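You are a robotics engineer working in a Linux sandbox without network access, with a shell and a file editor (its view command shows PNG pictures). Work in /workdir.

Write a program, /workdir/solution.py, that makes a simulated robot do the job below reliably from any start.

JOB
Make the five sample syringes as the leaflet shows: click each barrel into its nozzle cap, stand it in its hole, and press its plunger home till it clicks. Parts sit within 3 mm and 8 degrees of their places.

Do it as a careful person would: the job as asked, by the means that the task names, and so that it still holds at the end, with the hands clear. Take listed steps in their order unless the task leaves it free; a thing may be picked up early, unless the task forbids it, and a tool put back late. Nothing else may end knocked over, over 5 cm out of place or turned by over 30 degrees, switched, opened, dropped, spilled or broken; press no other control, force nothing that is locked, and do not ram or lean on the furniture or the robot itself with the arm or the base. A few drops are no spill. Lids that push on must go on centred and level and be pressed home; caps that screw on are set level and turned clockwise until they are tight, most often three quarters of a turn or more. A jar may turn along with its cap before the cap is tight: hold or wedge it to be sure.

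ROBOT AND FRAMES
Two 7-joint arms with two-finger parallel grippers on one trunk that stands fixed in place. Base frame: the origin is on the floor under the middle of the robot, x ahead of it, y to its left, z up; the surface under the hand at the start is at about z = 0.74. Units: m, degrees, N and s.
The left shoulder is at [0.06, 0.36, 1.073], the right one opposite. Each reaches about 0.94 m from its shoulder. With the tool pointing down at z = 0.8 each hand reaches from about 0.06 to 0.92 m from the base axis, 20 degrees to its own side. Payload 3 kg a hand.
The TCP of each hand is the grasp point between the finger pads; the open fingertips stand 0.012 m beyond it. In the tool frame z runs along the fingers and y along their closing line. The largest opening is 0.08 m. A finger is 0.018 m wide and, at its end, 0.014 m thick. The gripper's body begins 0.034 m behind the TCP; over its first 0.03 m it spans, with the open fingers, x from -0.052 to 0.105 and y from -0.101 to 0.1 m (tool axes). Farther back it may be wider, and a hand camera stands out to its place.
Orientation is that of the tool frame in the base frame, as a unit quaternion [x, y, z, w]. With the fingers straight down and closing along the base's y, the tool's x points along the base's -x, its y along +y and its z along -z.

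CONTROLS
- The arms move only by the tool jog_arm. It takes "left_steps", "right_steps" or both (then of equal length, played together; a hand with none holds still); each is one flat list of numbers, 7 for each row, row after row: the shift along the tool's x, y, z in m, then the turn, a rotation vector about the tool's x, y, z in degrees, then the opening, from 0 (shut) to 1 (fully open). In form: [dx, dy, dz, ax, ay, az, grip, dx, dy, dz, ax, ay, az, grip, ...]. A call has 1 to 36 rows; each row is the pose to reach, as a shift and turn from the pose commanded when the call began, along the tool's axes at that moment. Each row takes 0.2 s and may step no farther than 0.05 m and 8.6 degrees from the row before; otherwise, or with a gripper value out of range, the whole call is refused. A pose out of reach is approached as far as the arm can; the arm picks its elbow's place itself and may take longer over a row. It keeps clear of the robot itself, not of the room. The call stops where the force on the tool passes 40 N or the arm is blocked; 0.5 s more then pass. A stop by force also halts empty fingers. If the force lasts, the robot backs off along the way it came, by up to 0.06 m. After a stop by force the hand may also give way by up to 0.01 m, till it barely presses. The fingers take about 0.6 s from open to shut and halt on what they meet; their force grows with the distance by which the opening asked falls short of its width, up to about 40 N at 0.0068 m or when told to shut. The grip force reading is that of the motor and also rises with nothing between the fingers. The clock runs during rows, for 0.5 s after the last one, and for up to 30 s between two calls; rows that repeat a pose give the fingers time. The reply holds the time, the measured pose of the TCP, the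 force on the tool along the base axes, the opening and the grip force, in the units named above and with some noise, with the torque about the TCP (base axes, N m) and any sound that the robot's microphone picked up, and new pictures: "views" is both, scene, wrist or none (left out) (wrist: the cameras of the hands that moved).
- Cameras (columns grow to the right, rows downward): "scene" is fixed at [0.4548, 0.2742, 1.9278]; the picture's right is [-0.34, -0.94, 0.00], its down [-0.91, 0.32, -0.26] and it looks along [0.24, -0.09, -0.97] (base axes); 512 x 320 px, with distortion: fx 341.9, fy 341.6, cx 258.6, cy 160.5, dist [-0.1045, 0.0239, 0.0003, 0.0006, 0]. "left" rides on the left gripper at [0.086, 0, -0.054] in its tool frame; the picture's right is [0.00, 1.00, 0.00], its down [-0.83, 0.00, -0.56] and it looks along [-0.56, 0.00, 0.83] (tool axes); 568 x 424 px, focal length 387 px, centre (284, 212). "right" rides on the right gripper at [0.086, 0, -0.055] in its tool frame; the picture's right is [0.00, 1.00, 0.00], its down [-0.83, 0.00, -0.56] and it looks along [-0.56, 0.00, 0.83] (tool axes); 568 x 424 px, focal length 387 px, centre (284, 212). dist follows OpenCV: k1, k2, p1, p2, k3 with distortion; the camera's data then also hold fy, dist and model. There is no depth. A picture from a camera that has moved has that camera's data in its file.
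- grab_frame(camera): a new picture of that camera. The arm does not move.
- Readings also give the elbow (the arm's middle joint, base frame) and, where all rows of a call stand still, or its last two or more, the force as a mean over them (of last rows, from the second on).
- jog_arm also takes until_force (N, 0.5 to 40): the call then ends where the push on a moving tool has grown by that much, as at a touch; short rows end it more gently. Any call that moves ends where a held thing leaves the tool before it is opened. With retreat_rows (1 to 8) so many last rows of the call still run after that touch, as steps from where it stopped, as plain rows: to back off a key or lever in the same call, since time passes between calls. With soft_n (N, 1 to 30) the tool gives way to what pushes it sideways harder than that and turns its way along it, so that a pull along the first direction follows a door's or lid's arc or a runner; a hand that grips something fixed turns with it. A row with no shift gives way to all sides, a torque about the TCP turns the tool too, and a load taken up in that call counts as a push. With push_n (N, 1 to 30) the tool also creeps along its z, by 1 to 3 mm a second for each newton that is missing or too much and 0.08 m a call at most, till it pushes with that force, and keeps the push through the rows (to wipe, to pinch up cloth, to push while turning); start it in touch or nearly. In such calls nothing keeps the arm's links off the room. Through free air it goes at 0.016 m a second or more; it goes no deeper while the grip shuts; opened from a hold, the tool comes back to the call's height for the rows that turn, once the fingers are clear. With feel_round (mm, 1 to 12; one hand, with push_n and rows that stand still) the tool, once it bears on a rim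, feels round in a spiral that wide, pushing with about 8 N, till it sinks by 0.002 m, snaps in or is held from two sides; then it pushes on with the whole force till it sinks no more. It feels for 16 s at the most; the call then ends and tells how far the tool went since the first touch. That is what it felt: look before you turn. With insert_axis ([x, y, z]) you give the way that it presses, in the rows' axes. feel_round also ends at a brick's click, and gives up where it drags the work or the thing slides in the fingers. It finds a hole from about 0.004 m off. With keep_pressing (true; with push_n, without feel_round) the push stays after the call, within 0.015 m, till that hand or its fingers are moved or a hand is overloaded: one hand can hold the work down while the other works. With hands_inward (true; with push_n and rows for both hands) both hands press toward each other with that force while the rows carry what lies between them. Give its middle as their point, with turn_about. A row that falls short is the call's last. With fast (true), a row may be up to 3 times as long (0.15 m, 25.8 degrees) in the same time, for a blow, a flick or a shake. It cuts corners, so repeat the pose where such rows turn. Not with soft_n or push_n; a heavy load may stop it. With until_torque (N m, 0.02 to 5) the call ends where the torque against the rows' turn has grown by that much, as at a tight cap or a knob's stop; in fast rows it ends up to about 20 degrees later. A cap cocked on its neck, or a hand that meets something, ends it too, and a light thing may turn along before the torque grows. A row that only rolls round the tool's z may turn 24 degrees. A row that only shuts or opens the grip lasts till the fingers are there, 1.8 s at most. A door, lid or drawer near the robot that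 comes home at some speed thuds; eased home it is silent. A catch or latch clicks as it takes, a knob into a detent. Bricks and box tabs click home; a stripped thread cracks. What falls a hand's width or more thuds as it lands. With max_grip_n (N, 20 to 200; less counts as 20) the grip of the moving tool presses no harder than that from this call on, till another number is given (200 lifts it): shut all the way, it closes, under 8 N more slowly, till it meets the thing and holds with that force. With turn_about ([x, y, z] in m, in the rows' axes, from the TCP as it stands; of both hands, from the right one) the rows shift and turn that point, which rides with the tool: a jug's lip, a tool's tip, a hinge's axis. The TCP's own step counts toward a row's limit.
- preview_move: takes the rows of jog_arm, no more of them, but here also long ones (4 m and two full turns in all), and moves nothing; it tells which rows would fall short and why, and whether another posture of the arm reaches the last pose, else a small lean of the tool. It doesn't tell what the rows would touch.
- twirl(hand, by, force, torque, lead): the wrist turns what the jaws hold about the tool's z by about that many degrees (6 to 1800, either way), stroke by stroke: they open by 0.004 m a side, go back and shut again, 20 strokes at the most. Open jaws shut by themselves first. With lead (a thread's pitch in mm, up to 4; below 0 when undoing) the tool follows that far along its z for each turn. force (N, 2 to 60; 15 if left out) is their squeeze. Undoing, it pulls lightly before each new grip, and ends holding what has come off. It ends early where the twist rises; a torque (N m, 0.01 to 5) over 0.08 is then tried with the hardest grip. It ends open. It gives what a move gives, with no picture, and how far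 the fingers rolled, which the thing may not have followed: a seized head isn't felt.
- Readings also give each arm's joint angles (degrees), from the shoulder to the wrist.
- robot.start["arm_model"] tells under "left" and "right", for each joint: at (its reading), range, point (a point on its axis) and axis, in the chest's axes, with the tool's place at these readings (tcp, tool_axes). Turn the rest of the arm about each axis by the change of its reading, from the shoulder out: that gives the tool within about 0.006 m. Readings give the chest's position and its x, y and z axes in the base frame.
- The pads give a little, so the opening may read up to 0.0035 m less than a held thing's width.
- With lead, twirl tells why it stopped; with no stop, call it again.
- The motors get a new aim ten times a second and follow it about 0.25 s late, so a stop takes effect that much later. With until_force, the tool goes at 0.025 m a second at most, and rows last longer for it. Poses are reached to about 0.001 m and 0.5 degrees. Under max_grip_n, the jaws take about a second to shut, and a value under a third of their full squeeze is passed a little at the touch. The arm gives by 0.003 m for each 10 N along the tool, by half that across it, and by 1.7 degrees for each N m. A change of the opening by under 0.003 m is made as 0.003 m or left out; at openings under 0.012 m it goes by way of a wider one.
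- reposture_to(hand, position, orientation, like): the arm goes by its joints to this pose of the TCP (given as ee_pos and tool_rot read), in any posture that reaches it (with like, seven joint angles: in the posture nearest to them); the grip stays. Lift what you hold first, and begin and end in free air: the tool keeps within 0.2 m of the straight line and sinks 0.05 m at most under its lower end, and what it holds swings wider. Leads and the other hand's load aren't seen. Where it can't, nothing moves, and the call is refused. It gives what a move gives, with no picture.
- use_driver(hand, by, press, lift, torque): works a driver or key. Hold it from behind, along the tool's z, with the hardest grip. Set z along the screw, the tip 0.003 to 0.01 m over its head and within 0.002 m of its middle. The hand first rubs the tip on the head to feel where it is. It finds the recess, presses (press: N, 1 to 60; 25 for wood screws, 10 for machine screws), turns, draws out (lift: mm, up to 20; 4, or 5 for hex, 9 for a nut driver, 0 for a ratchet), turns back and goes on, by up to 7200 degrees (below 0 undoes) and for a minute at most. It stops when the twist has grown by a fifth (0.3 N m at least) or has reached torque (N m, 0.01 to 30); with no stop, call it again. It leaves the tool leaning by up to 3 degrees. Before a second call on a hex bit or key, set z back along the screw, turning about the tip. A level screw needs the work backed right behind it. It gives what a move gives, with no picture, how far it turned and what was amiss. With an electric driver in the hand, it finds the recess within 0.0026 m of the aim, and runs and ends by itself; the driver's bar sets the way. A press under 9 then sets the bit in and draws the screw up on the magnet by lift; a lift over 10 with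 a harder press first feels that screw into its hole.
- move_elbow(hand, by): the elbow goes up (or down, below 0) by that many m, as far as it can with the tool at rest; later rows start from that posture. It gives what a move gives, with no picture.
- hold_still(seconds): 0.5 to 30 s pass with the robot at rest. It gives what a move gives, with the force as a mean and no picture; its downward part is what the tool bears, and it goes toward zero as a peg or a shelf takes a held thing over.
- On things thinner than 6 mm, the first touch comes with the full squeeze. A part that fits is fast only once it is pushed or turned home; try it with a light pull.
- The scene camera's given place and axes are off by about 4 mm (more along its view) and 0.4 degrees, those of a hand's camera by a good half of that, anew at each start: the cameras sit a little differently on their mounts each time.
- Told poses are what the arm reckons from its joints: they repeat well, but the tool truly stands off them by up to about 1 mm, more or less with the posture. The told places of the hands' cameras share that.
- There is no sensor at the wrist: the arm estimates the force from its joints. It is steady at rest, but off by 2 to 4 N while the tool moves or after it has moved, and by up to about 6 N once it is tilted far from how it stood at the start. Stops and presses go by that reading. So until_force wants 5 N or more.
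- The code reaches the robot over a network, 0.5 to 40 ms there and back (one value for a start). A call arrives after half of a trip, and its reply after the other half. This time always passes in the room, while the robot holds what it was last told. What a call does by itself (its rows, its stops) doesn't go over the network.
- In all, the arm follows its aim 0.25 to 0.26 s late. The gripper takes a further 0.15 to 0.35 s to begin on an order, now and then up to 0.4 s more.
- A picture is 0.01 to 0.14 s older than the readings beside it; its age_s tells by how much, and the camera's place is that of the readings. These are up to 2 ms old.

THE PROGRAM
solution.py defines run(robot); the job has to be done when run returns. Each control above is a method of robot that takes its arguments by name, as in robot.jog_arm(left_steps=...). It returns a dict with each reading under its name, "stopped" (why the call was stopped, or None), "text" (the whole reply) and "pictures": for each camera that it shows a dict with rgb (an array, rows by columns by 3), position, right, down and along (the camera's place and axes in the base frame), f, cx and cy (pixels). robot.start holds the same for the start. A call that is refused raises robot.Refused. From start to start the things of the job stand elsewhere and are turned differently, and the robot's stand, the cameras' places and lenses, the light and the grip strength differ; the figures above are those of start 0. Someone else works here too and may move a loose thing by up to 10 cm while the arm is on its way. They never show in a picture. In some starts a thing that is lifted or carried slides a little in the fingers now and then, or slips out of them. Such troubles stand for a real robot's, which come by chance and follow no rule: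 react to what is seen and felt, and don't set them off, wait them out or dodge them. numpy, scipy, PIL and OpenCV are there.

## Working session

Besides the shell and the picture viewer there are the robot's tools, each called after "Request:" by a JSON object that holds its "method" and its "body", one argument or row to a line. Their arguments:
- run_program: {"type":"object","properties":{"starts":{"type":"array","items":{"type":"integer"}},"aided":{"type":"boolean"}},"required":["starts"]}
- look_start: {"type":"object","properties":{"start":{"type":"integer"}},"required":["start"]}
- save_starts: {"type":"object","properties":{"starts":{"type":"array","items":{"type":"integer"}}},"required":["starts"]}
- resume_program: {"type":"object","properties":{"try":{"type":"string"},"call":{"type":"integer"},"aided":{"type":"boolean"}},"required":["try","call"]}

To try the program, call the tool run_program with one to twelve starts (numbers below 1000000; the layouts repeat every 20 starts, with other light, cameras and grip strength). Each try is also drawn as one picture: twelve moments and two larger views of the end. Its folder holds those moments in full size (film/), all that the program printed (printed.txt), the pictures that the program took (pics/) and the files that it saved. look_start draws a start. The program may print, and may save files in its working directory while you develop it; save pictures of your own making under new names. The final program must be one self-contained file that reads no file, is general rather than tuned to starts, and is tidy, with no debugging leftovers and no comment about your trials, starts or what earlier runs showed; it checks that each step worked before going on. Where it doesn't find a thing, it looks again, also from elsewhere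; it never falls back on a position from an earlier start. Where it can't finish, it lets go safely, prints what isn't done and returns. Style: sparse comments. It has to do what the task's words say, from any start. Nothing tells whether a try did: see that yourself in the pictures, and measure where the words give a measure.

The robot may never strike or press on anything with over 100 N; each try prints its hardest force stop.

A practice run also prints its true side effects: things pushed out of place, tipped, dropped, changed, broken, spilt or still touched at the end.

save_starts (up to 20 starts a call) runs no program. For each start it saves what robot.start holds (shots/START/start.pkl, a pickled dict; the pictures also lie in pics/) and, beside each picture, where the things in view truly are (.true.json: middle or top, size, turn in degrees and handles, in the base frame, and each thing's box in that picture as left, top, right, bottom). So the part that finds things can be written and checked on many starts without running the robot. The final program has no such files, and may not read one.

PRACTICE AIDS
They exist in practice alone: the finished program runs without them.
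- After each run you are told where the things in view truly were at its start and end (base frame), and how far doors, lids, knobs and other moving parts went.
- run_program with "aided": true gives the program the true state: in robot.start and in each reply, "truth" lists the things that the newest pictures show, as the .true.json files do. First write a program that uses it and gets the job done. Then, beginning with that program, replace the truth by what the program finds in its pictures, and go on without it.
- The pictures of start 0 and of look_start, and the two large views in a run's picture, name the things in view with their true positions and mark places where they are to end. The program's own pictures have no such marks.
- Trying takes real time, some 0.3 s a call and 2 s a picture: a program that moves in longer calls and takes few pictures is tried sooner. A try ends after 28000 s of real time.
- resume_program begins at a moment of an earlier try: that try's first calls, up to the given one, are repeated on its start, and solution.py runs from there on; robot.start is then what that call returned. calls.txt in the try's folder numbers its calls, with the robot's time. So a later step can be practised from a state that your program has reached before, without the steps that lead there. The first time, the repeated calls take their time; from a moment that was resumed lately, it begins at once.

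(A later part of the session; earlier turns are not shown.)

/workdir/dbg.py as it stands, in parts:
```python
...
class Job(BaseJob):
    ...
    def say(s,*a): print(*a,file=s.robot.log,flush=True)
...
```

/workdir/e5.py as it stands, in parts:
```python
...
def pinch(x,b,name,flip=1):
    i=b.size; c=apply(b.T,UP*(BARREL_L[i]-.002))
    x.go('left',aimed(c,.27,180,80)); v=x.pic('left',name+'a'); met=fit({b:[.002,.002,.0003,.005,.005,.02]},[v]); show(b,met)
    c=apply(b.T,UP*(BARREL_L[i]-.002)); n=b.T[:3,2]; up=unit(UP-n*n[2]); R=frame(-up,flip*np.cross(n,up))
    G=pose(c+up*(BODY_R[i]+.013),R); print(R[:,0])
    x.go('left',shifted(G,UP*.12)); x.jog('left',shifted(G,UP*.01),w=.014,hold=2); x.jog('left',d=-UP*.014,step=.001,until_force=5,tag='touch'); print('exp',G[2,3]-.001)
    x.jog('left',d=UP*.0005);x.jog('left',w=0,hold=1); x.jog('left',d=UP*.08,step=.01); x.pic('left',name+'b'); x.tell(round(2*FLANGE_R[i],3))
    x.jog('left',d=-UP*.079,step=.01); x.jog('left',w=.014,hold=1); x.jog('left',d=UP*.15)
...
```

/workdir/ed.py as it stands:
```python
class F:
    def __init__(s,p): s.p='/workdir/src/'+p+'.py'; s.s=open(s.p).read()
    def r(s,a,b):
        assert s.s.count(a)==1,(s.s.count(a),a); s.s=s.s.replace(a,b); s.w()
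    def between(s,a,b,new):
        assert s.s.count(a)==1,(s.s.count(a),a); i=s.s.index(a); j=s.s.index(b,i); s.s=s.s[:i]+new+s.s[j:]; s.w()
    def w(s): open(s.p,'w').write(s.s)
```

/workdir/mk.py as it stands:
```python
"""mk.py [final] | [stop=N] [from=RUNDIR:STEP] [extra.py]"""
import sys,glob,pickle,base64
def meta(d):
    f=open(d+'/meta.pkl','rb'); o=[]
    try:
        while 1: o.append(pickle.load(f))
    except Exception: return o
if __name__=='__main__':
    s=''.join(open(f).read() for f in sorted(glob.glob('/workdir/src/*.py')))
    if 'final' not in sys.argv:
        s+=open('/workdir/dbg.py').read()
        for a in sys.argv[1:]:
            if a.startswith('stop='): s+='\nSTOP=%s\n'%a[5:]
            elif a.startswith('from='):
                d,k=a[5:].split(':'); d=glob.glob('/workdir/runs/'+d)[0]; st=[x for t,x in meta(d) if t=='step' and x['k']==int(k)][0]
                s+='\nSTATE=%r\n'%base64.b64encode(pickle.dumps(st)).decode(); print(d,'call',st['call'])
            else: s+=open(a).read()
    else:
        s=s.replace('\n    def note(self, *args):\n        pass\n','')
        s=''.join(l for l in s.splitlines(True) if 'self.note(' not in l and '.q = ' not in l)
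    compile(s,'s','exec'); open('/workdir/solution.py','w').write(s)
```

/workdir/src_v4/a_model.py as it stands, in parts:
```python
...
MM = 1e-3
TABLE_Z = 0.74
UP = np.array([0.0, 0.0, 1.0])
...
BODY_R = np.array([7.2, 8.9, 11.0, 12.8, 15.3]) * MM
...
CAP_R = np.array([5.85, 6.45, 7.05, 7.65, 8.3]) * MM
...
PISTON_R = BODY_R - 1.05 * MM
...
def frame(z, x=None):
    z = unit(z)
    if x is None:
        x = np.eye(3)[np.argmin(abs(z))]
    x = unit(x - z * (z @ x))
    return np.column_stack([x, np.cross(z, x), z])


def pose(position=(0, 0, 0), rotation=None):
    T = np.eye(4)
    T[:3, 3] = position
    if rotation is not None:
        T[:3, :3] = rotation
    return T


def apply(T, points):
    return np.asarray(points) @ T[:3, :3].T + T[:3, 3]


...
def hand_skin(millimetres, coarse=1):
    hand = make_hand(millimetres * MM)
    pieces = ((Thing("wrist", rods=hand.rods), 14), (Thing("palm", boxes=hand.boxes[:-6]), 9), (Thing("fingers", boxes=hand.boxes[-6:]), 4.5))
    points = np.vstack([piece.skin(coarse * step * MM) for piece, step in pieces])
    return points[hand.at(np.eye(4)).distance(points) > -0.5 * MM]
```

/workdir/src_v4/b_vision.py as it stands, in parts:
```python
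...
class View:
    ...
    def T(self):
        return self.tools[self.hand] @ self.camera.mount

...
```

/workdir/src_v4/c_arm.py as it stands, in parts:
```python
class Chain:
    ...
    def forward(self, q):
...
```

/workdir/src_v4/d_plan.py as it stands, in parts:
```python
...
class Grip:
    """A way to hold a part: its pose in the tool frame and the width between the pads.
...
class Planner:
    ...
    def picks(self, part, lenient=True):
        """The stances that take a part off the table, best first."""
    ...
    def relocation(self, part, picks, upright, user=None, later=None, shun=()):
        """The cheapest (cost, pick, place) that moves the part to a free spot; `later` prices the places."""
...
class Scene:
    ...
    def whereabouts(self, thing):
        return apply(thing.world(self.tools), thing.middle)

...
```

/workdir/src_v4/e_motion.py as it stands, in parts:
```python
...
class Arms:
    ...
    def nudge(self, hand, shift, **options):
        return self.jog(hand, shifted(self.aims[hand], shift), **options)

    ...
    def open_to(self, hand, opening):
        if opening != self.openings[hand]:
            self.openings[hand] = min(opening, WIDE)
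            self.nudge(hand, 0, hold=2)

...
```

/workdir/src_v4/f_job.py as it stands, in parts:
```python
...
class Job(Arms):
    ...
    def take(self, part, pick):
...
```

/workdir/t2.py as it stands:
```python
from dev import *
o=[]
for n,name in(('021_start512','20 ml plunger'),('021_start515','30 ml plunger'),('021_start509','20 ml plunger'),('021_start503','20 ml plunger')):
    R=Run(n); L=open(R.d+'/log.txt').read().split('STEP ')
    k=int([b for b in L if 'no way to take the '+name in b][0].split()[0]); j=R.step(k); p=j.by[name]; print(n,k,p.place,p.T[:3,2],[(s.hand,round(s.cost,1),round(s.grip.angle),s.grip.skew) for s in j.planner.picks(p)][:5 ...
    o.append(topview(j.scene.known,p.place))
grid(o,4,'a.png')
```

```bash
cd /workdir && cat inject.py; grep -n -B12 -A6 "SETBACK.*force\|Trying again.*force" runs/021_start501/log.txt | cut -c1-260 | head -60; cat runs/021_start501/printed.txt | cut -c1-200
```

```text
LoggedJob=Job
class Job(LoggedJob):
    def __init__(s,robot):
        super().__init__(robot)
        s.rng=np.random.default_rng(int(robot.start['pictures']['left']['rgb'].sum()) if not s.st else 0)
        r=s.rng
        s.drops={} if s.st else {('plunger',int(r.integers(5))):1,('plunger',int(r.integers(5))):1,('capped',int(r.integers(5))):1,('cap',int(r.integers(5))):1,('cap',int(r.integers(5))):1}
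        s.shifts=set() if s.st else {(k,int(r.integers(5))) for k in ('barrel','cap','plunger')}
    def reposture(s,hand,T,joints):
        p=s.scene.held
        if p and p.hand==hand:
            key=('capped' if p.kind=='barrel' and not s.scene.cap_for(p) else p.kind,p.size)
            if s.drops.pop(key,0):
                here=s.joints[hand]; d=np.linalg.norm(T[:3,3]-s.tools[hand][:3,3]); q=here+(joints-here)*min(1,s.rng.uniform(.03,.09)/max(d,1e-3))
                super().reposture(hand,s.chains[hand].forward(q)[0][0],q)
                print('INJECT drop',p,s.scene.whereabouts(p)); s.say('INJECT drop',p)
                s.open_to(hand,0.06); s.open_to(hand,0)
        return super().reposture(hand,T,joints)
    def start_on(s,parts):
        for p in list(parts)+[s.scene.cap_for(p) for p in parts]:
            if p and (p.kind,p.size) in s.shifts and s.rng.random()<.6 and not s.scene.fitted(p):
                for _ in range(200):
                    T=shifted(p.T,heading(s.rng.uniform(0,360))*s.rng.uniform(.03,.1)); sk=apply(T,p.skin(.008))
                    if min(o.distance(sk).min() for o in s.scene.others(p))>.01 and sk[:,0].min()>s.scene.rack.T[0,3]-.2:
                        print('INJECT shift',p,p.place,(T-p.T)[:2,3]); s.say('INJECT shift',p); p.T=T; s.shifts.discard((p.kind,p.size)); break
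        return super().start_on(parts)
423-      c440 jog l [771.  646.1 754.6] F [-0.3, 1.2, 1.3] w 0.0133   
424-      c441 jog l [771.  646.3 782.9] F [0.2, 1.1, 0.6] w 0.0133   
425-STEP 20 call 441 clock 719.7 cpu 138 held 5 ml barrel
426-      pic 91 left
427-  hold 5 ml barrel q 0.80 foot [ 0.58 -0.18 -1.16] ang 0.2 y -0.1
428-      c444 rep l [735.  646.8 877. ] F [0.7, 0.8, -0.7] w 0.0133   
429-      c445 rep l [660.7 648.7 794.8] F [0.3, 0.6, 1.8] w 0.0133   
430-      pic 92 left
431-  hold 5 ml barrel q 0.88 foot [ 0.52 -0.19 -1.22] ang 0.4 y -0.1
432-      c448 jog l [660.1 648.7 761.9] F [0.2, 0.0, -0.3] w 0.0133 6  
433-      c449 jog l [659.7 648.1 753.9] F [0.8, 1.7, 1.6] w 0.0133 6  
434-      c450 jog l [659.7 648.2 752.8] F [0.5, -1.3, -0.3] w 0.0375   stopped in row 1 (left hand): the force on the tool passed its limit at 40 N (the readings are from after the 
435:  SETBACK stopped in row 1 (left hand): the force on the tool passed its limit at 40 N (the readings are from after the stop); the commanded pose is now the measured one
436-STEP 21 call 451 clock 732.6 cpu 139 held None
437-  plan 0.2 5 ml barrel left 45 [0.66 0.65 0.75] 
438-      c452 jog l [659.8 648.3 767.9] F [-0.5, -0.1, -0.3] w 0.0372   
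439-      c453 jog l [659.5 648.1 805.4] F [0.1, 2.2, -0.3] w 0.0372   
440-      c454 rep l [623.  484.4 909.1] F [0.1, 0.6, 1.0] w 0.0372   
441-      c455 jog l [623.2 484.7 909.2] F [0.5, 1.5, -0.5] w 0.08   
INJECT shift 10 ml cap [0.6  0.05 0.75] [ 0.   -0.07]
INJECT shift 20 ml barrel [0.61 0.28 0.75] [ 0.04 -0.01]
Trying again: the 10 ml cap is not where it was.
INJECT drop 60 ml barrel [ 0.67 -0.08  0.88]
Trying again: the 60 ml barrel slipped out of the fingers.
Trying again: stopped in row 1 (left hand): the force on the tool passed its limit at 40 N (the readings are from after the stop); the commanded pose is now the measured one.
INJECT shift 20 ml plunger [ 0.67 -0.32  0.8 ] [-0.01  0.08]
Trying again: the 20 ml plunger is not where it was.
INJECT drop 20 ml plunger [ 0.68 -0.32  0.9 ]
Trying again: the 20 ml plunger slipped out of the fingers.
All five syringes are made.
steps 47 calls 821 pics 147 clock 1349.0 cpu 238
```

```bash
cd /workdir && cat dbg.py
```

```text
# ---- practice-only instrumentation ----
import pickle,time,base64,traceback
np.set_printoptions(precision=3,suppress=True,linewidth=200)
class Proxy:
    def __init__(s,robot,start=None,n=0):
        s._r=robot; s.start={**(start or {}),**{k:v for k,v in robot.start.items() if v is not None and k!='pictures' or not start}}; s.Refused=robot.Refused; s.n=n; s.clock=0; s.truth=[]; s.log=open('log.txt','w'); s.pics=0
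    def __getattr__(s,name):
        def call(**kw):
            try: r=getattr(s._r,name)(**kw)
            except s.Refused as e: print('   REFUSED',name,e,file=s.log,flush=True); raise
            s.n+=1; s.clock=r.get('clock',s.clock)
            if name=='grab_frame': s.truth=r.get('truth') or []; s.pics+=1
            h=kw.get('hand') or next((k for k in HANDS if k+'_steps' in kw),None)
            if h: print('      c%d'%s.n,name[:3],h[0],np.array(r[h+'_ee_pos'])*1e3,'F',r[h+'_ft_force'],'w',r[h+'_width'],kw.get('until_force',''),r.get('heard') or '',(r['stopped'] or '')[:110],file=s.log,flush=True)
            elif r.get('heard'): print('      heard',r['heard'],file=s.log)
            return r
        return call
def dump_scene(sc): return dict(things={str(t):(t.T,t.hand,t.rods) for t in sc.things},pressed=[p.size for p in sc.pressed],unexplored=[u.boxes for u in sc.unexplored])
def load_scene(sc,d):
    sc.things=[t for t in sc.things if str(t) in d['things']]
    for t in sc.things: t.T,t.hand,t.rods=d['things'][str(t)]
    sc.pressed={sc.plungers[i] for i in d['pressed']}; sc.unexplored=[Thing('unexplored',boxes=b).at(pose(TABLE_Z*UP)) for b in d['unexplored']]
def gangle(T): return np.degrees(np.arctan2(-T[0,2],-T[2,2]))
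BaseJob=Job
class Job(BaseJob):
    def __init__(s,robot):
        st=pickle.loads(base64.b64decode(STATE)) if 'STATE' in globals() else None
        fake={'arm_model':st['model'],'pictures':{h:{'rgb':np.full((424,568,3),100)} for h in HANDS}} if st else None
        super().__init__(Proxy(robot,fake,st['call'] if st else 0)); s.meta=open('meta.pkl','wb'); s.k=0; s.st=st; s.t0=time.process_time()
        if st:
            load_scene(s.scene,st['scene']); s.k=st['k']
            for h in HANDS: s.cameras[h].mount,s.cameras[h].gain=st['cams'][h]
            s.openings=st['openings']; s.destination=st['dest']; s.grip=st['grip'] and Grip(*st['grip'])
            s.current=next((t for t in s.scene.things if str(t)==st['current']),None)
    def say(s,*a): print(*a,file=s.robot.log,flush=True)
    def state(s):
        return dict(k=s.k,call=s.robot.n,scene=dump_scene(s.scene),cams={h:(c.mount,c.gain) for h,c in s.cameras.items()},openings=dict(s.openings),dest=s.destination,
            grip=s.grip and (s.grip.T,s.grip.width),current=str(s.current),tools=dict(s.tools),widths=dict(s.widths),joints=dict(s.joints),model=s.robot.start['arm_model'],chest=s.robot.start['chest position'])
    def survey(s):
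        if not s.st:
            super().survey(); s.say('surveyed; mounts',*[x for c in s.cameras.values() for D in [np.linalg.inv(CAMERA)@c.mount] for x in (D[:3,3]*1e3,Rotation.from_matrix(D[:3,:3]).as_rotvec(degrees=True))])
    def step(s):
        pickle.dump(('step',s.state()),s.meta); s.meta.flush()
        s.say('STEP',s.k,'call',s.robot.n,'clock',s.robot.clock,'cpu %.0f'%(time.process_time()-s.t0),'held',s.scene.held); s.k+=1
        if s.k>globals().get('STOP',999): return True
        try: return super().step()
        except (Setback,s.robot.Refused) as e: s.say('  SETBACK',e); raise
    def picture(s,hand):
        v=super().picture(hand); v.n=s.robot.pics-1
        pickle.dump(('view',dict(s.state(),hand=hand,f=v.f,c=v.centre+.5,truth=s.robot.truth)),s.meta); s.meta.flush(); s.say('      pic',v.n,hand)
        return v
    def true(s,t):
        p=s.scene.whereabouts(t); L=[x for x in s.robot.truth if t.kind in x['name']]
        if not L: return ''
        x=min(L,key=lambda x:np.linalg.norm(x['centre']-p)); T=t.world(s.tools)
        return 'err %s tilt %s'%((apply(T,UP*x['size'][2]/2)-x['centre'])*1e3,x['tilt'])
    def note(s,tag,*a):
        if tag=='hold':
            p,T,q=a; s.say('  hold',p,'q %.2f'%q,'foot',(T[:3,3]-s.grip.T[:3,3])*1e3,'ang %.1f y %.1f'%(gangle(T)-gangle(s.grip.T),np.degrees(T[1,2])))
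        elif tag=='line':
            p,t,met,views,A,B=a; s.say('  line',p,t,[v.n for v in views],*met.values(),'corr',(B-A)[:3,3]*1e3,'foot',(p.T[:3,3]-s.grip.T[:3,3])*1e3,'target',t.T[:3,3]*1e3,np.degrees(t.T[:2,2]))
        elif tag=='aligned':
            p,t,m=a; s.say('  aligned',(apply(p.world(s.tools),UP*p.foot)-apply(t.T,m))*1e3,np.degrees(p.world(s.tools)[:2,2]))
        elif tag=='push': s.say('  push',a[2],a[0].get('heard'))
        elif tag=='plan':
            c,t,pick,place=a[0]; s.say('  plan %.1f'%c,t,pick.hand,'pinch' if pick.grip.pinch else '%.0f'%gangle(pick.grip.T),t.place,'' if place is None else place[:2,3])
        elif tag=='standing': s.say('  standing',*[(str(p),m,(p.T[:3,3]-s.scene.goal(p)[0][:3,3])*1e3) for p,m in a[1].items()])
        else: s.say(' ',tag,*[round(x,4) if isinstance(x,float) else x for x in a])
    def finish(s):
        if 'STOP' not in globals(): super().finish()
        print('steps',s.k,'calls',s.robot.n,'pics',s.robot.pics,'clock',s.robot.clock,'cpu %.0f'%(time.process_time()-s.t0))
```

```bash
cd /workdir && export OMP_NUM_THREADS=1 && python - <<'E'
from ed import F
f=F('d_plan')
f.r('''    radius = {"barrel": BODY_R, "cap": CAP_R, "plunger": 0.9 * PISTON_R}[part.kind][part.size]
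    return Grip(pose(depth * UP + station * down, frame(-down)), 2 * radius, cost)
''','''    return Grip(pose(depth * UP + station * down, frame(-down)), 2 * SHANK_R[part.kind][part.size], cost)
''')
f.r('''    if part.kind == "barrel":
        grips += [Grip(pose((12.4 * MM + BODY_R[part.size]) * UP - end * (part.top - 1.4 * MM), frame(end)), 3.2 * MM, 1.3) for end in ends]
    return grips
''','''    # A pinch on the flange or disc, with one fingertip resting on the shank.
    depth, cost = 12.4 * MM + SHANK_R[part.kind][part.size], 1.3 if part.kind == "barrel" else 2.5
    return grips + [Grip(pose(depth * UP - end * (part.top - 1.4 * MM), frame(end)), 3.2 * MM, cost) for end in ends]
''')
f.r('''BLOCKED_COST = 7.0
''','''BLOCKED_COST = 7.0
SHANK_R = {"barrel": BODY_R, "cap": CAP_R, "plunger": 0.9 * PISTON_R}
''')
f=F('e_motion')
f.r('''            self.nudge(hand, 0, hold=2)
''','''            lowest = apply(self.tools[hand], hand_skin(round(self.openings[hand] / MM)))[:, 2].min()
            self.nudge(hand, max(TABLE_Z + 2 * MM - lowest, 0) * (opening > self.widths[hand]) * UP, hold=2)
''')
E
python t2.py; cat > inject2.py <<'E'

LoggedJob=Job
class Job(LoggedJob):
    def __init__(s,robot):
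        super().__init__(robot)
        s.rng=r=np.random.default_rng(int(robot.start['pictures']['left']['rgb'].sum()))
        s.drops={('plunger',int(k)):1 for k in r.choice(5,2,replace=False)}; s.pinch=[]
    def reposture(s,hand,T,joints):
        p=s.scene.held
        if p and p.hand==hand and s.drops.pop((p.kind,p.size),0):
            here=s.joints[hand]; d=np.linalg.norm(T[:3,3]-s.tools[hand][:3,3]); q=here+(joints-here)*min(1,s.rng.uniform(.01,.04)/max(d,1e-3))
            super().reposture(hand,s.chains[hand].forward(q)[0][0],q)
            print('INJECT drop',p,s.scene.whereabouts(p)); s.say('INJECT drop',p); s.pinch.append(p)
            s.open_to(hand,0.06); s.open_to(hand,0)
        return super().reposture(hand,T,joints)
    def start_on(s,parts):
        while s.pinch:
            p=s.pinch.pop()
            if p.T is not None and abs(p.T[2,2])<.5:
                _,pick,place=s.planner.relocation(p,[k for k in s.planner.picks(p,False) if k.grip.pinch],False,shun=[s.scene.rack.place])
                if pick:
                    print('INJECT pinch',p,p.place); s.say('INJECT pinch',p); s.current,s.destination=p,place
                    return s.take(p,pick)
        return super().start_on(parts)
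E
python mk.py inject2.py
```

```text
021_start512 48 [ 0.784 -0.035  0.752] [ 0.268 -0.963  0.038] [('right', np.float64(1.2), -180, -14), ('right', np.float64(1.3), -180, -28), ('right', np.float64(5.7), -180, -42)]
021_start515 43 [ 0.912 -0.212  0.754] [-0.8    0.599  0.036] []
021_start509 56 [ 0.995 -0.353  0.752] [0.974 0.224 0.037] []
021_start503 47 [0.604 0.117 0.767] [-0.997 -0.082  0.005] [('right', np.float64(0.2), -180, 0), ('left', np.float64(0.2), -180, 0), ('left', np.float64(0.3), -180, 0), ('right', np.float64(0.5), -180, 0)]
```

Request:
{"method": "run_program", "body": {
  "starts": [600,603,607,609,612,615],
  "aided": true
}}

```text
start 600: the program ran to its end; ended at 1563 s after 972 calls; force stops 0; side effects: plunger on the floor; picture: runs/022_start600/film.png
truly, at the start (base frame, m): nozzle cap middle [0.841, 0.318, 0.753], turned -96.0 degrees; nozzle cap middle [0.879, 0.041, 0.753], turned 27.0 degrees; nozzle cap middle [0.592, 0.132, 0.753], turned 88.0 degrees; nozzle cap middle [0.668, 0.371, 0.753], turned 27.0 degrees; nozzle cap middle [0.71, -0.102, 0.753], turned -105.0 degrees; five millilitre barrel middle [0.716, 0.069, 0.749], turned -3.0 degrees; plunger middle [0.715, -0.141, 0.779], turned -133.0 degrees; ten millilitre barrel middle [0.653, 0.678, 0.751], turned 54.0 degrees; plunger middle [0.812, -0.274, 0.8], turned -108.0 degrees; twenty millilitre barrel middle [0.865, 0.469, 0.753], turned -158.0 degrees; plunger middle [0.606, -0.224, 0.795], turned 99.0 degrees; thirty millilitre barrel middle [0.62, 0.473, 0.755], turned -124.0 degrees; plunger middle [0.793, -0.363, 0.799], turned -126.0 degrees; sixty millilitre barrel middle [0.672, 0.616, 0.757], turned -114.0 degrees;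 plunger middle [0.724, -0.016, 0.808], turned 155.0 degrees; barrel holder middle [0.73, 0.435, 0.758], turned -90.0 degrees
truly, at the end (base frame, m): nozzle cap middle [0.781, 0.208, 0.757], turned -95.0 degrees; nozzle cap middle [0.78, 0.154, 0.757], turned -22.0 degrees; nozzle cap middle [0.78, 0.1, 0.757], turned 135.0 degrees; nozzle cap middle [0.78, 0.046, 0.757], turned 63.0 degrees; nozzle cap middle [0.78, -0.008, 0.757], turned -91.0 degrees; five millilitre barrel middle [0.781, 0.208, 0.797], turned -130.0 degrees; plunger middle [0.781, 0.208, 0.812], turned 155.0 degrees; ten millilitre barrel middle [0.78, 0.154, 0.81], turned -163.0 degrees; plunger middle [0.78, 0.154, 0.825], turned 92.0 degrees; twenty millilitre barrel middle [0.78, 0.1, 0.813], turned -175.0 degrees; plunger middle [0.78, 0.1, 0.828], turned 77.0 degrees; thirty millilitre barrel middle [0.78, 0.046, 0.817], turned -150.0 degrees; plunger middle [0.673, -0.448, 0.014], turned -2.0 degrees; sixty millilitre barrel middle [0.78, -0.007, 0.826], turned -75.0 degrees; plunger middle [0.78, -0.007, 0.841], turned 150.0 degrees
INJECT drop 10 ml plunger [ 0.819 -0.271  0.881]
Trying again: the 10 ml plunger slipped out of the fingers.
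INJECT pinch 10 ml plunger [ 0.838 -0.252  0.781]
Trying again: the 10 ml plunger slipped out of the fingers.
INJECT drop 30 ml plunger [ 0.794 -0.361  0.842]
Trying again: the 30 ml plunger slipped out of the fingers.
The 30 ml plunger was not found.
Not done: the 30 ml syringe.
steps 47 calls 972 pics 178 clock 1563.0 cpu 248

start 603: the program ran to its end; ended at 1693 s after 1051 calls; force stops 0; side effects: none; picture: runs/022_start603/film.png
truly, at the start (base frame, m): nozzle cap middle [0.535, 0.314, 0.753], turned -88.0 degrees; nozzle cap middle [0.612, 0.254, 0.753], turned -173.0 degrees; nozzle cap middle [0.659, 0.009, 0.753], turned -18.0 degrees; nozzle cap middle [0.559, 0.315, 0.753], turned 18.0 degrees; nozzle cap middle [0.652, 0.212, 0.753], turned -60.0 degrees; five millilitre barrel middle [0.734, 0.298, 0.749], turned -88.0 degrees; plunger middle [0.767, -0.24, 0.779], turned -24.0 degrees; ten millilitre barrel middle [0.583, 0.447, 0.751], turned 37.0 degrees; plunger middle [0.68, -0.343, 0.8], turned -90.0 degrees; twenty millilitre barrel middle [0.602, 0.297, 0.753], turned -46.0 degrees; plunger middle [0.669, 0.092, 0.795], turned -18.0 degrees; thirty millilitre barrel middle [0.678, 0.633, 0.755], turned -56.0 degrees; plunger middle [0.6, -0.37, 0.799], turned -163.0 degrees; sixty millilitre barrel middle [0.803, 0.499, 0.757], turned -52.0 degrees; plunger middle [0.588, -0.152, 0.808], turned 163.0 degrees; plunger holder middle [0.68, -0.235, 0.757], turned -90.0 degrees
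truly, at the end (base frame, m): nozzle cap middle [0.73, 0.208, 0.757], turned -108.0 degrees; nozzle cap middle [0.73, 0.154, 0.757], turned -136.0 degrees; nozzle cap middle [0.73, 0.1, 0.757], turned -78.0 degrees; nozzle cap middle [0.73, 0.046, 0.757], turned 62.0 degrees; nozzle cap middle [0.73, -0.008, 0.757], turned 13.0 degrees; five millilitre barrel middle [0.73, 0.208, 0.797], turned -30.0 degrees; plunger middle [0.73, 0.208, 0.812], turned -46.0 degrees; ten millilitre barrel middle [0.73, 0.154, 0.81], turned 43.0 degrees; plunger middle [0.73, 0.154, 0.825], turned 179.0 degrees; twenty millilitre barrel middle [0.73, 0.1, 0.813], turned -112.0 degrees; plunger middle [0.73, 0.1, 0.828], turned -98.0 degrees; thirty millilitre barrel middle [0.73, 0.046, 0.817], turned 153.0 degrees; plunger middle [0.73, 0.046, 0.832], turned 168.0 degrees; sixty millilitre barrel middle [0.73, -0.008, 0.826], turned -118.0 degrees; plunger middle [0.73, -0.008, 0.841], turned 75.0 degrees; barrel holder middle [0.68, 0.435, 0.758], turned -90.0 degrees
Trying again: the 10 ml barrel slipped out of the fingers.
INJECT drop 60 ml plunger [ 0.594 -0.15   0.875]
Trying again: the 60 ml plunger slipped out of the fingers.
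INJECT pinch 60 ml plunger [ 0.558 -0.175  0.758]
Trying again: the 60 ml plunger is not where it was.
INJECT drop 30 ml plunger [ 0.604 -0.371  0.838]
Trying again: the 30 ml plunger slipped out of the fingers.
Trying again: the 30 ml plunger slipped out of the fingers.
All five syringes are made.
steps 61 calls 1051 pics 178 clock 1692.5 cpu 301

start 607: the program ran to its end; ended at 1340 s after 837 calls; force stops 0; side effects: none; picture: runs/022_start607/film.png
truly, at the start (base frame, m): nozzle cap middle [0.623, 0.167, 0.753], turned 96.0 degrees; nozzle cap middle [0.514, 0.055, 0.753], turned 114.0 degrees; nozzle cap middle [0.661, 0.034, 0.753], turned -113.0 degrees; nozzle cap middle [0.795, -0.022, 0.753], turned 75.0 degrees; nozzle cap middle [0.527, 0.063, 0.753], turned -52.0 degrees; five millilitre barrel middle [0.769, 0.125, 0.749], turned -144.0 degrees; plunger middle [0.749, -0.5, 0.779], turned 97.0 degrees; ten millilitre barrel middle [0.848, 0.382, 0.751], turned 173.0 degrees; plunger middle [0.674, -0.474, 0.8], turned -94.0 degrees; twenty millilitre barrel middle [0.602, 0.453, 0.753], turned 114.0 degrees; plunger middle [0.624, -0.549, 0.795], turned -13.0 degrees; thirty millilitre barrel middle [0.812, 0.209, 0.755], turned -157.0 degrees; plunger middle [0.575, -0.481, 0.799], turned 120.0 degrees; sixty millilitre barrel middle [0.566, 0.164, 0.757], turned -176.0 degrees; plunger middle [0.559, -0.275, 0.808], turned -81.0 degrees; plunger holder middle [0.681, -0.366, 0.757], turned -94.0 degrees
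truly, at the end (base frame, m): nozzle cap middle [0.73, 0.058, 0.757], turned 83.0 degrees; nozzle cap middle [0.73, 0.004, 0.757], turned -164.0 degrees; nozzle cap middle [0.73, -0.05, 0.757], turned -88.0 degrees; nozzle cap middle [0.73, -0.104, 0.757], turned 51.0 degrees; nozzle cap middle [0.73, -0.158, 0.757], turned 116.0 degrees; five millilitre barrel middle [0.73, 0.058, 0.797], turned 84.0 degrees; plunger middle [0.73, 0.058, 0.812], turned -21.0 degrees; ten millilitre barrel middle [0.73, 0.004, 0.81], turned -152.0 degrees; plunger middle [0.73, 0.004, 0.825], turned -18.0 degrees; twenty millilitre barrel middle [0.73, -0.05, 0.813], turned -137.0 degrees; plunger middle [0.73, -0.05, 0.828], turned -62.0 degrees; thirty millilitre barrel middle [0.73, -0.104, 0.817], turned -174.0 degrees; plunger middle [0.73, -0.104, 0.832], turned -131.0 degrees; sixty millilitre barrel middle [0.73, -0.158, 0.826], turned 6.0 degrees; plunger middle [0.73, -0.158, 0.841], turned 171.0 degrees; plunger holder middle [0.681, -0.366, 0.757], turned -94.0 degrees
INJECT drop 10 ml plunger [ 0.676 -0.475  0.88 ]
Trying again: the 10 ml plunger slipped out of the fingers.
INJECT drop 5 ml plunger [ 0.751 -0.501  0.834]
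Trying again: the 5 ml plunger slipped out of the fingers.
All five syringes are made.
steps 45 calls 837 pics 136 clock 1340.0 cpu 206

start 609: the program ran to its end; ended at 1561 s after 926 calls; force stops 0; side effects: none; picture: runs/022_start609/film.png
truly, at the start (base frame, m): nozzle cap middle [0.739, -0.06, 0.753], turned 129.0 degrees; nozzle cap middle [0.74, 0.13, 0.753], turned -68.0 degrees; nozzle cap middle [0.609, 0.162, 0.753], turned -120.0 degrees; nozzle cap middle [0.713, -0.021, 0.753], turned 81.0 degrees; nozzle cap middle [0.838, -0.075, 0.753], turned -119.0 degrees; five millilitre barrel middle [0.81, 0.534, 0.749], turned -93.0 degrees; plunger middle [0.648, -0.273, 0.779], turned 48.0 degrees; ten millilitre barrel middle [0.83, 0.39, 0.751], turned 160.0 degrees; plunger middle [0.724, -0.439, 0.8], turned -91.0 degrees; twenty millilitre barrel middle [0.824, 0.233, 0.753], turned 117.0 degrees; plunger middle [0.916, -0.37, 0.795], turned 91.0 degrees; thirty millilitre barrel middle [0.612, 0.358, 0.755], turned -114.0 degrees; plunger middle [0.704, -0.18, 0.799], turned 129.0 degrees; sixty millilitre barrel middle [0.651, 0.482, 0.757], turned -66.0 degrees; plunger middle [0.807, -0.216, 0.808], turned 63.0 degrees; plunger holder middle [0.725, -0.331, 0.757], turned -91.0 degrees
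truly, at the end (base frame, m): nozzle cap middle [0.78, 0.107, 0.757], turned 66.0 degrees; nozzle cap middle [0.779, 0.054, 0.757], turned 158.0 degrees; nozzle cap middle [0.78, 0.0, 0.757], turned -49.0 degrees; nozzle cap middle [0.78, -0.054, 0.757], turned 129.0 degrees; nozzle cap middle [0.78, -0.109, 0.757], turned -144.0 degrees; five millilitre barrel middle [0.78, 0.108, 0.797], turned -168.0 degrees; plunger middle [0.78, 0.108, 0.812], turned 11.0 degrees; ten millilitre barrel middle [0.78, 0.054, 0.81], turned -140.0 degrees; plunger middle [0.78, 0.054, 0.825], turned -12.0 degrees; twenty millilitre barrel middle [0.78, 0.0, 0.813], turned -140.0 degrees; plunger middle [0.78, 0.0, 0.828], turned 144.0 degrees; thirty millilitre barrel middle [0.78, -0.054, 0.817], turned -138.0 degrees; plunger middle [0.78, -0.054, 0.832], turned 139.0 degrees; sixty millilitre barrel middle [0.78, -0.109, 0.826], turned -131.0 degrees; plunger middle [0.833, -0.124, 0.756], turned -6.0 degrees
Trying again: the push met no resistance.
Trying again: the 10 ml cap is not where it was.
Trying again: the 10 ml cap is the other way round.
INJECT drop 30 ml plunger [ 0.709 -0.181  0.883]
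Trying again: the 30 ml plunger slipped out of the fingers.
INJECT pinch 30 ml plunger [ 0.65  -0.162  0.756]
Trying again: the fingers did not close on the 30 ml plunger.
INJECT drop 60 ml plunger [ 0.808 -0.215  0.846]
Trying again: the 60 ml plunger slipped out of the fingers.
Trying again: there is no way to take the 60 ml plunger.
Trying again: there is no way to take the 20 ml barrel.
Trying again: there is no way to take the 20 ml barrel.
Trying again: there is no way to take the 20 ml barrel.
Trying again: there is no way to take the 60 ml plunger.
Trying again: there is no way to take the 60 ml plunger.
Not done: the 60 ml syringe.
steps 56 calls 926 pics 159 clock 1561.0 cpu 325

start 612: the program ran to its end; ended at 1231 s after 763 calls; force stops 0; side effects: none; picture: runs/022_start612/film.png
truly, at the start (base frame, m): nozzle cap middle [0.544, 0.321, 0.753], turned -39.0 degrees; nozzle cap middle [0.786, -0.075, 0.753], turned -37.0 degrees; nozzle cap middle [0.627, 0.047, 0.753], turned -86.0 degrees; nozzle cap middle [0.586, 0.339, 0.753], turned -164.0 degrees; nozzle cap middle [0.63, 0.235, 0.753], turned -138.0 degrees; five millilitre barrel middle [0.608, 0.299, 0.749], turned 93.0 degrees; plunger middle [0.588, -0.325, 0.779], turned 6.0 degrees; ten millilitre barrel middle [0.579, 0.454, 0.751], turned 160.0 degrees; plunger middle [0.645, -0.357, 0.8], turned -93.0 degrees; twenty millilitre barrel middle [0.853, 0.369, 0.753], turned -12.0 degrees; plunger middle [0.68, 0.042, 0.795], turned 58.0 degrees; thirty millilitre barrel middle [0.807, 0.621, 0.755], turned -8.0 degrees; plunger middle [0.57, -0.248, 0.799], turned -117.0 degrees; sixty millilitre barrel middle [0.654, 0.662, 0.757], turned -41.0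 degrees; plunger middle [0.828, -0.336, 0.808], turned -86.0 degrees; barrel holder middle [0.684, 0.419, 0.758], turned -90.0 degrees
truly, at the end (base frame, m): nozzle cap middle [0.73, 0.208, 0.757], turned -18.0 degrees; nozzle cap middle [0.73, 0.154, 0.757], turned -73.0 degrees; nozzle cap middle [0.73, 0.1, 0.757], turned -145.0 degrees; nozzle cap middle [0.73, 0.046, 0.757], turned -104.0 degrees; nozzle cap middle [0.73, -0.008, 0.757], turned -29.0 degrees; five millilitre barrel middle [0.73, 0.208, 0.797], turned 171.0 degrees; plunger middle [0.73, 0.208, 0.812], turned -54.0 degrees; ten millilitre barrel middle [0.73, 0.154, 0.81], turned -138.0 degrees; plunger middle [1.006, -0.344, 0.75], turned 49.0 degrees; twenty millilitre barrel middle [0.73, 0.1, 0.813], turned -177.0 degrees; plunger middle [0.73, 0.1, 0.828], turned 48.0 degrees; thirty millilitre barrel middle [0.73, 0.046, 0.817], turned -151.0 degrees; plunger middle [0.73, 0.046, 0.832], turned 134.0 degrees; sixty millilitre barrel middle [0.73, -0.008, 0.826], turned -57.0 degrees; plunger middle [0.73, -0.008, 0.841], turned -73.0 degrees; barrel holder middle [0.684, 0.419, 0.758], turned -90.0 degrees
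INJECT drop 20 ml plunger [0.699 0.077 0.954]
Trying again: the 20 ml plunger slipped out of the fingers.
INJECT pinch 20 ml plunger [0.601 0.219 0.752]
INJECT drop 10 ml plunger [ 0.662 -0.341  0.854]
Trying again: the 10 ml plunger slipped out of the fingers.
Trying again: there is no way to take the 10 ml plunger.
Trying again: there is no way to take the 10 ml plunger.
Trying again: there is no way to take the 10 ml plunger.
Not done: the 10 ml syringe.
steps 43 calls 763 pics 126 clock 1231.1 cpu 179

start 615: the program ran to its end; ended at 1253 s after 801 calls; force stops 0; side effects: none; picture: runs/022_start615/film.png
truly, at the start (base frame, m): nozzle cap middle [0.628, 0.046, 0.753], turned 52.0 degrees; nozzle cap middle [0.721, 0.011, 0.753], turned -97.0 degrees; nozzle cap middle [0.588, -0.242, 0.753], turned 64.0 degrees; nozzle cap middle [0.605, 0.108, 0.753], turned 23.0 degrees; nozzle cap middle [0.713, -0.052, 0.753], turned 20.0 degrees; five millilitre barrel middle [0.625, 0.189, 0.749], turned -40.0 degrees; plunger middle [0.683, -0.352, 0.779], turned -98.0 degrees; ten millilitre barrel middle [0.699, 0.236, 0.751], turned 5.0 degrees; plunger middle [0.797, -0.564, 0.8], turned -110.0 degrees; twenty millilitre barrel middle [0.816, 0.379, 0.753], turned 23.0 degrees; plunger middle [0.64, -0.625, 0.795], turned 138.0 degrees; thirty millilitre barrel middle [0.751, 0.101, 0.755], turned -98.0 degrees; plunger middle [0.902, -0.21, 0.799], turned -85.0 degrees; sixty millilitre barrel middle [0.665, 0.43, 0.757], turned 135.0 degrees; plunger middle [0.715, -0.296, 0.808], turned 17.0 degrees; cap holder middle [0.65, -0.1, 0.749], turned -90.0 degrees
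truly, at the end (base frame, m): nozzle cap middle [0.78, 0.008, 0.757], turned 89.0 degrees; nozzle cap middle [0.78, -0.046, 0.757], turned -63.0 degrees; nozzle cap middle [0.78, -0.1, 0.757], turned 89.0 degrees; nozzle cap middle [0.78, -0.154, 0.757], turned 92.0 degrees; nozzle cap middle [0.78, -0.208, 0.757], turned 9.0 degrees; five millilitre barrel middle [0.78, 0.008, 0.797], turned -150.0 degrees; plunger middle [0.78, 0.008, 0.812], turned -164.0 degrees; ten millilitre barrel middle [0.78, -0.046, 0.81], turned -140.0 degrees; plunger middle [0.78, -0.046, 0.825], turned -35.0 degrees; twenty millilitre barrel middle [0.78, -0.1, 0.813], turned -149.0 degrees; plunger middle [0.78, -0.1, 0.828], turned 125.0 degrees; thirty millilitre barrel middle [0.78, -0.154, 0.817], turned -117.0 degrees; plunger middle [0.78, -0.154, 0.832], turned -48.0 degrees; sixty millilitre barrel middle [0.78, -0.208, 0.826], turned -150.0 degrees; plunger middle [0.78, -0.208, 0.841], turned 15.0 degrees
INJECT drop 60 ml plunger [ 0.718 -0.297  0.865]
Trying again: the 60 ml plunger slipped out of the fingers.
INJECT pinch 60 ml plunger [ 0.769 -0.354  0.758]
INJECT drop 20 ml plunger [ 0.641 -0.626  0.842]
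Trying again: the 20 ml plunger slipped out of the fingers.
All five syringes are made.
steps 41 calls 801 pics 129 clock 1253.4 cpu 195
```

```bash
cd /workdir && grep -n -B42 -A30 "SETBACK the push met" runs/022_start609/log.txt | cut -c1-220
```

```text
36-      pic 15 right
37-surveyed; mounts [ 0.775 -0.327 -2.193] [0.236 0.153 0.198] [0.338 0.383 2.938] [ 0.001 -0.023  0.111]
38-STEP 0 call 52 clock 72.2 cpu 32 held None
39-  plan 1.0 10 ml barrel left 65 [0.83  0.39  0.751] 
40-      c53 rep r [ 419.6 -420.1 1099.8] F [0.6, -0.6, 0.8] w 0.0799   
41-      c54 rep l [699.8 144.6 909.4] F [0.3, 0.6, -0.4] w 0.0799   
42-      pic 16 left
43-      c57 rep l [816.6 368.2 910.5] F [2.0, 1.3, -0.7] w 0.0799   
44-      pic 17 left
45-      c60 rep l [817.4 357.3 812.6] F [2.1, 0.9, 0.4] w 0.0799   
46-      pic 18 left
47-      c63 jog l [817.4 357.1 812.7] F [1.6, 0.9, -0.1] w 0.0367   
48-      c64 jog l [817.1 356.3 773. ] F [0.0, 1.1, 1.5] w 0.0367 8  
49-      c65 jog l [816.8 356.  764.8] F [1.0, -0.6, 0.0] w 0.0367 8  
50-      c66 jog l [817.3 356.1 756.6] F [-0.1, 1.2, 1.2] w 0.0367 8  
51-      c67 jog l [817.4 356.1 756.7] F [0.0, 1.2, 1.5] w 0.017   
52-      c68 jog l [817.1 356.5 771.7] F [0.6, 0.8, 1.0] w 0.017   
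53-      c69 jog l [816.7 356.9 800.8] F [0.4, -0.7, -1.2] w 0.017   
54-STEP 1 call 69 clock 129.4 cpu 45 held 10 ml barrel
55-      c70 rep l [816.3 357.8 840.5] F [-0.3, 0.3, -0.9] w 0.017   
56-      c71 rep l [785.7 173.1 890.5] F [0.4, -0.2, -0.7] w 0.017   
57-      c72 rep l [737.5 132.5 921.4] F [2.7, -2.4, -2.3] w 0.017   
58-      pic 19 left
59-  hold 10 ml barrel q 0.80 foot [ 1.004 -0.351 -3.009] ang 2.9 y 0.2
60-      c75 jog l [737.3 133.  881.2] F [1.9, -1.5, -2.4] w 0.017 8  
61-      c76 jog l [736.5 133.8 870. ] F [2.1, -2.4, -3.1] w 0.017 8  
62-      c77 jog l [736.8 133.  862.7] F [2.1, -2.5, -3.2] w 0.017 8  
63-      pic 20 left
64-      c80 rep r [740.9 -26.5 929.2] F [-0.1, -0.9, 1.5] w 0.0799   
65-      pic 21 right
66-      c83 rep r [685.1 -43.3 949.4] F [1.2, -2.1, -0.6] w 0.0799   
67-      c84 rep r [523.5   4.4 959.5] F [0.3, -0.9, 1.1] w 0.0799   
68-      c85 rep r [523.3   4.6 918.8] F [1.0, 0.0, 2.0] w 0.0799   
69-      pic 22 right
70-  hold 10 ml barrel q 0.78 foot [ 1.607 -0.255 -0.806] ang 0.2 y 0.0
71-  line 10 ml barrel 10 ml cap [20, 21, 22] corr [ 0.124 -3.165  2.186] foot [ 1.653 -0.243 -0.843] target [738.719 128.257 740.55 ] [-0. -0.]
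72-      c88 jog l [737.  129.6 860. ] F [3.9, -1.5, -1.8] w 0.017   
73-      c89 jog l [736.9 130.  856.1] F [2.9, -2.3, -2.1] w 0.017   
74-  aligned [-0.251  0.069  1.426] [0.197 0.022]
75-      c90 jog l [736.8 129.6 853.6] F [2.7, -0.8, 1.2] w 0.017 6  
76-      c91 jog l [736.8 129.8 827.9] F [0.4, -2.8, 8.2] w 0.017 22  
77-  push 22 None
78:  SETBACK the push met no resistance
79-STEP 2 call 92 clock 165.6 cpu 48 held 10 ml barrel
80-      c93 rep r [ 419.2 -419.8 1099.5] F [-0.1, -0.4, -0.2] w 0.0799   
81-      c94 jog l [736.6 129.9 836.8] F [3.5, -2.4, -2.2] w 0.017   
82-      c95 jog l [736.4 130.3 918.8] F [3.5, -0.3, -1.3] w 0.017   
83-      c96 rep l [736.9 130.4 921.8] F [1.4, -1.0, -2.2] w 0.017   
84-      pic 23 left
85-  hold 10 ml barrel q 0.68 foot [ 1.662 -0.686 -2.124] ang 1.5 y 0.4
86-      c99 jog l [736.3 130.9 882.3] F [0.9, -2.2, -2.6] w 0.017 8  
87-      c100 jog l [736.3 130.9 872.1] F [1.5, -1.7, -3.2] w 0.017 8  
88-      c101 jog l [736.7 131.  864. ] F [1.5, -2.1, -3.2] w 0.017 8  
89-      pic 24 left
90-      c104 rep r [607.5  -3.2 893.5] F [0.2, -2.0, 2.4] w 0.0799   
91-      pic 25 right
92-      c107 rep r [ 698.5   29.5 1110.4] F [-0.6, -2.3, 2.1] w 0.0799   
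93-      c108 rep r [739.1 -29.  929.8] F [0.0, -1.6, 2.0] w 0.0799   
94-      pic 26 right
95-  hold 10 ml barrel q 0.81 foot [ 0.929 -0.363 -0.451] ang 0.1 y 0.2
96-  line 10 ml barrel 10 ml cap [24, 25, 26] corr [-0.159  0.141 -0.135] foot [ 0.671 -0.34  -0.413] target [738.602 128.373 740.548] [ 0. -0.]
97-  SETBACK the 10 ml cap is not where it was
98-STEP 3 call 110 clock 187.7 cpu 50 held 10 ml barrel
99-      pic 27 left
100-  hold 10 ml barrel q 0.58 foot [ 1.607 -0.541 -2.406] ang 1.8 y 0.3
101-      c113 rep r [ 419.4 -420.3 1100.3] F [-1.2, -1.3, 0.4] w 0.0799   
102-      c114 jog l [736.8 130.8 879. ] F [1.6, -1.0, -2.4] w 0.017   
103-      c115 jog l [737.1 130.8 919.6] F [2.5, -2.5, -3.5] w 0.017   
104-      c116 rep l [784.2 274.6 892.7] F [0.8, 1.0, 1.4] w 0.017   
105-      c117 rep l [807.8 345.4 820.6] F [-0.8, 0.4, -1.1] w 0.017   
106-      pic 28 left
107-  hold 10 ml barrel q 0.77 foot [ 1.248 -0.463 -1.377] ang 0.9 y 0.2
108-      c120 jog l [807.5 345.2 780.2] F [0.5, 2.1, 1.5] w 0.017 6  
```

```bash
cd /workdir && grep -n -m1 -B30 -A3 "SETBACK there is no way to take the 20" runs/022_start609/log.txt | cut -c1-200; echo; grep -n -B14 "SETBACK.*slipped" runs/022_start603/log.txt | cut -c1-200 | awk 'NR<=16 || NR>48'
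```

```text
898-  hold 10 ml plunger q 0.64 foot [-2.926 -0.128  2.251] ang -1.5 y 0.1
899-  line 10 ml plunger 10 ml barrel [153, 154] corr [-0.462 -0.599  1.443] foot [-2.896 -0.133  2.316] target [780.342  53.273 758.644] [-0.174  0.366]
900-      c895 jog r [778.4  52.3 957.3] F [-1.0, -0.7, 0.6] w 0.0125   
901-      c896 jog r [778.2  52.3 953. ] F [-0.4, 0.0, 1.2] w 0.0125   
902-  aligned [ 0.213 -0.295  1.24 ] [-0.309  0.217]
903-      c897 jog r [778.2  52.3 913. ] F [-0.4, -1.0, 1.4] w 0.0125 11  
904-      c898 jog r [778.8  52.3 893.8] F [-1.4, -1.2, 2.2] w 0.0125 11  
905-      c899 jog r [778.8  52.3 885.8] F [-1.0, -1.2, 2.3] w 0.0125 11  
906-  inserted 10 ml plunger 0.0001 0.0224
907-      c900 jog r [778.8  52.2 885.9] F [-0.9, -1.2, 2.3] w 0.0526   
908-      c901 jog r [778.4  51.9 900.7] F [-1.6, -1.2, 0.2] w 0.0526   
909-      c902 jog r [778.2  52.  941.1] F [-1.7, -1.0, 0.1] w 0.0526   
910-      c903 jog r [777.9  52.3 941. ] F [-0.8, -0.7, 0.8] w 0.0797   
911-STEP 48 call 903 clock 1505.1 cpu 308 held None
912-      c904 rep l [ 420.   420.8 1100.4] F [0.6, 0.9, 1.4] w 0.0799   
913-      c905 rep r [783.5  58.  948.7] F [-0.6, 0.0, 1.8] w 0.0797   
914-      c906 jog r [784.1  57.4 948.6] F [-0.3, 0.1, 1.5] w 0.0   
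915-      c907 jog r [784.3  57.  908.4] F [-1.4, -2.6, 0.9] w 0.0 11  
916-      c908 jog r [783.9  57.8 895.4] F [-0.5, -2.6, 0.5] w 0.0 11  
917-      c909 jog r [786.6  59.  892.4] F [-0.4, -1.6, 3.0] w 0.0 22 snap stopped in row 15 (right hand): the force on the tool changed by as much as was asked; the commanded pose now 
918-  push 22 snap
919-  pressed 10 ml plunger True 0.0004
920-      c911 jog r [786.8  59.4 917.7] F [0.1, -1.1, 0.3] w 0.0   
921-STEP 49 call 911 clock 1521.5 cpu 309 held None
922-      c912 rep r [ 816.8 -109.2  976.9] F [0.9, -1.4, 0.2] w 0.0   
923-      c913 jog r [ 816.8 -108.7  976.6] F [1.3, -1.5, 0.6] w 0.0797   
924-      pic 155 right
925-  SETBACK there is no way to take the 60 ml plunger
926-STEP 50 call 915 clock 1529.6 cpu 313 held None
927-      c916 rep r [ 419.7 -420.7 1100.3] F [-0.2, -0.5, 0.5] w 0.0797   
928:  SETBACK there is no way to take the 20 ml barrel
929-STEP 51 call 916 clock 1536.9 cpu 315 held None
930-  SETBACK there is no way to take the 20 ml barrel
931-STEP 52 call 916 clock 1536.9 cpu 316 held None

355-      c367 rep l [578.3 422.2 910.9] F [-1.6, 1.3, 0.0] w 0.0797   
356-      pic 71 left
357-      c370 rep l [561.4 476.3 838.7] F [0.8, 0.8, 0.6] w 0.0797   
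358-      c371 rep l [561.4 476.  798.4] F [0.6, 1.0, 2.3] w 0.0797   
359-      pic 72 left
360-      c374 jog l [561.3 476.  798.6] F [0.7, 1.1, 2.4] w 0.0367   
361-      c375 jog l [561.  475.4 764.9] F [0.6, 1.1, 2.4] w 0.0367 8  
362-      c376 jog l [561.1 475.1 756.9] F [0.6, 0.9, 3.0] w 0.0367 8  
363-      c377 jog l [561.1 475.1 756.9] F [0.8, 1.0, 2.9] w 0.0172   
364-      c378 jog l [560.9 475.2 772.4] F [0.3, -0.3, 1.7] w 0.0172   
365-      c379 jog l [561.  475.2 787.3] F [0.1, -0.3, 0.8] w 0.0172   
366-STEP 16 call 379 clock 594.0 cpu 118 held 10 ml barrel
367-      c380 rep l [560.8 475.3 827.9] F [0.0, 0.0, 1.1] w 0.0172   
368-      c381 rep l [588.8 416.6 844. ] F [-0.3, -0.3, 2.3] w 0.0   stopped (left hand): the held thing left the tool; the commanded pose is now the measured one
369:  SETBACK the 10 ml barrel slipped out of the fingers
--
946-      c945 rep r [ 757.  -351.5  913.9] F [2.2, 1.1, 0.2] w 0.0797   
947-      pic 161 right
948-STEP 53 call 947 clock 1519.8 cpu 269 held None
949-  plan 0.6 30 ml plunger right 45 [ 0.76  -0.326  0.754] 
950-      pic 162 right
951-      c950 rep r [ 760.2 -367.1  819.1] F [3.3, 0.7, 1.6] w 0.0797   
952-      pic 163 right
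953-      c953 jog r [ 760.  -367.   818.8] F [3.5, 0.9, 1.7] w 0.0303   
954-      c954 jog r [ 759.7 -367.8  779.2] F [1.2, 0.9, 2.0] w 0.0303 8  
955-      c955 jog r [ 759.8 -367.6  766. ] F [-0.3, 1.9, 3.0] w 0.0303 8  
956-      c956 jog r [ 759.4 -367.5  756.9] F [0.7, 1.0, 1.4] w 0.0303 8  
957-      c957 jog r [ 759.4 -367.5  758.1] F [0.4, 1.1, 0.8] w 0.0199   
958-      c958 jog r [ 759.5 -367.7  772.7] F [1.3, 2.0, -0.3] w 0.0199   
959-      c959 jog r [ 759.  -367.9  816.4] F [1.1, 1.4, 1.5] w 0.0   stopped in row 4 (right hand): the held thing left the tool; the commanded pose is now the measured one
960:  SETBACK the 30 ml plunger slipped out of the fingers
```

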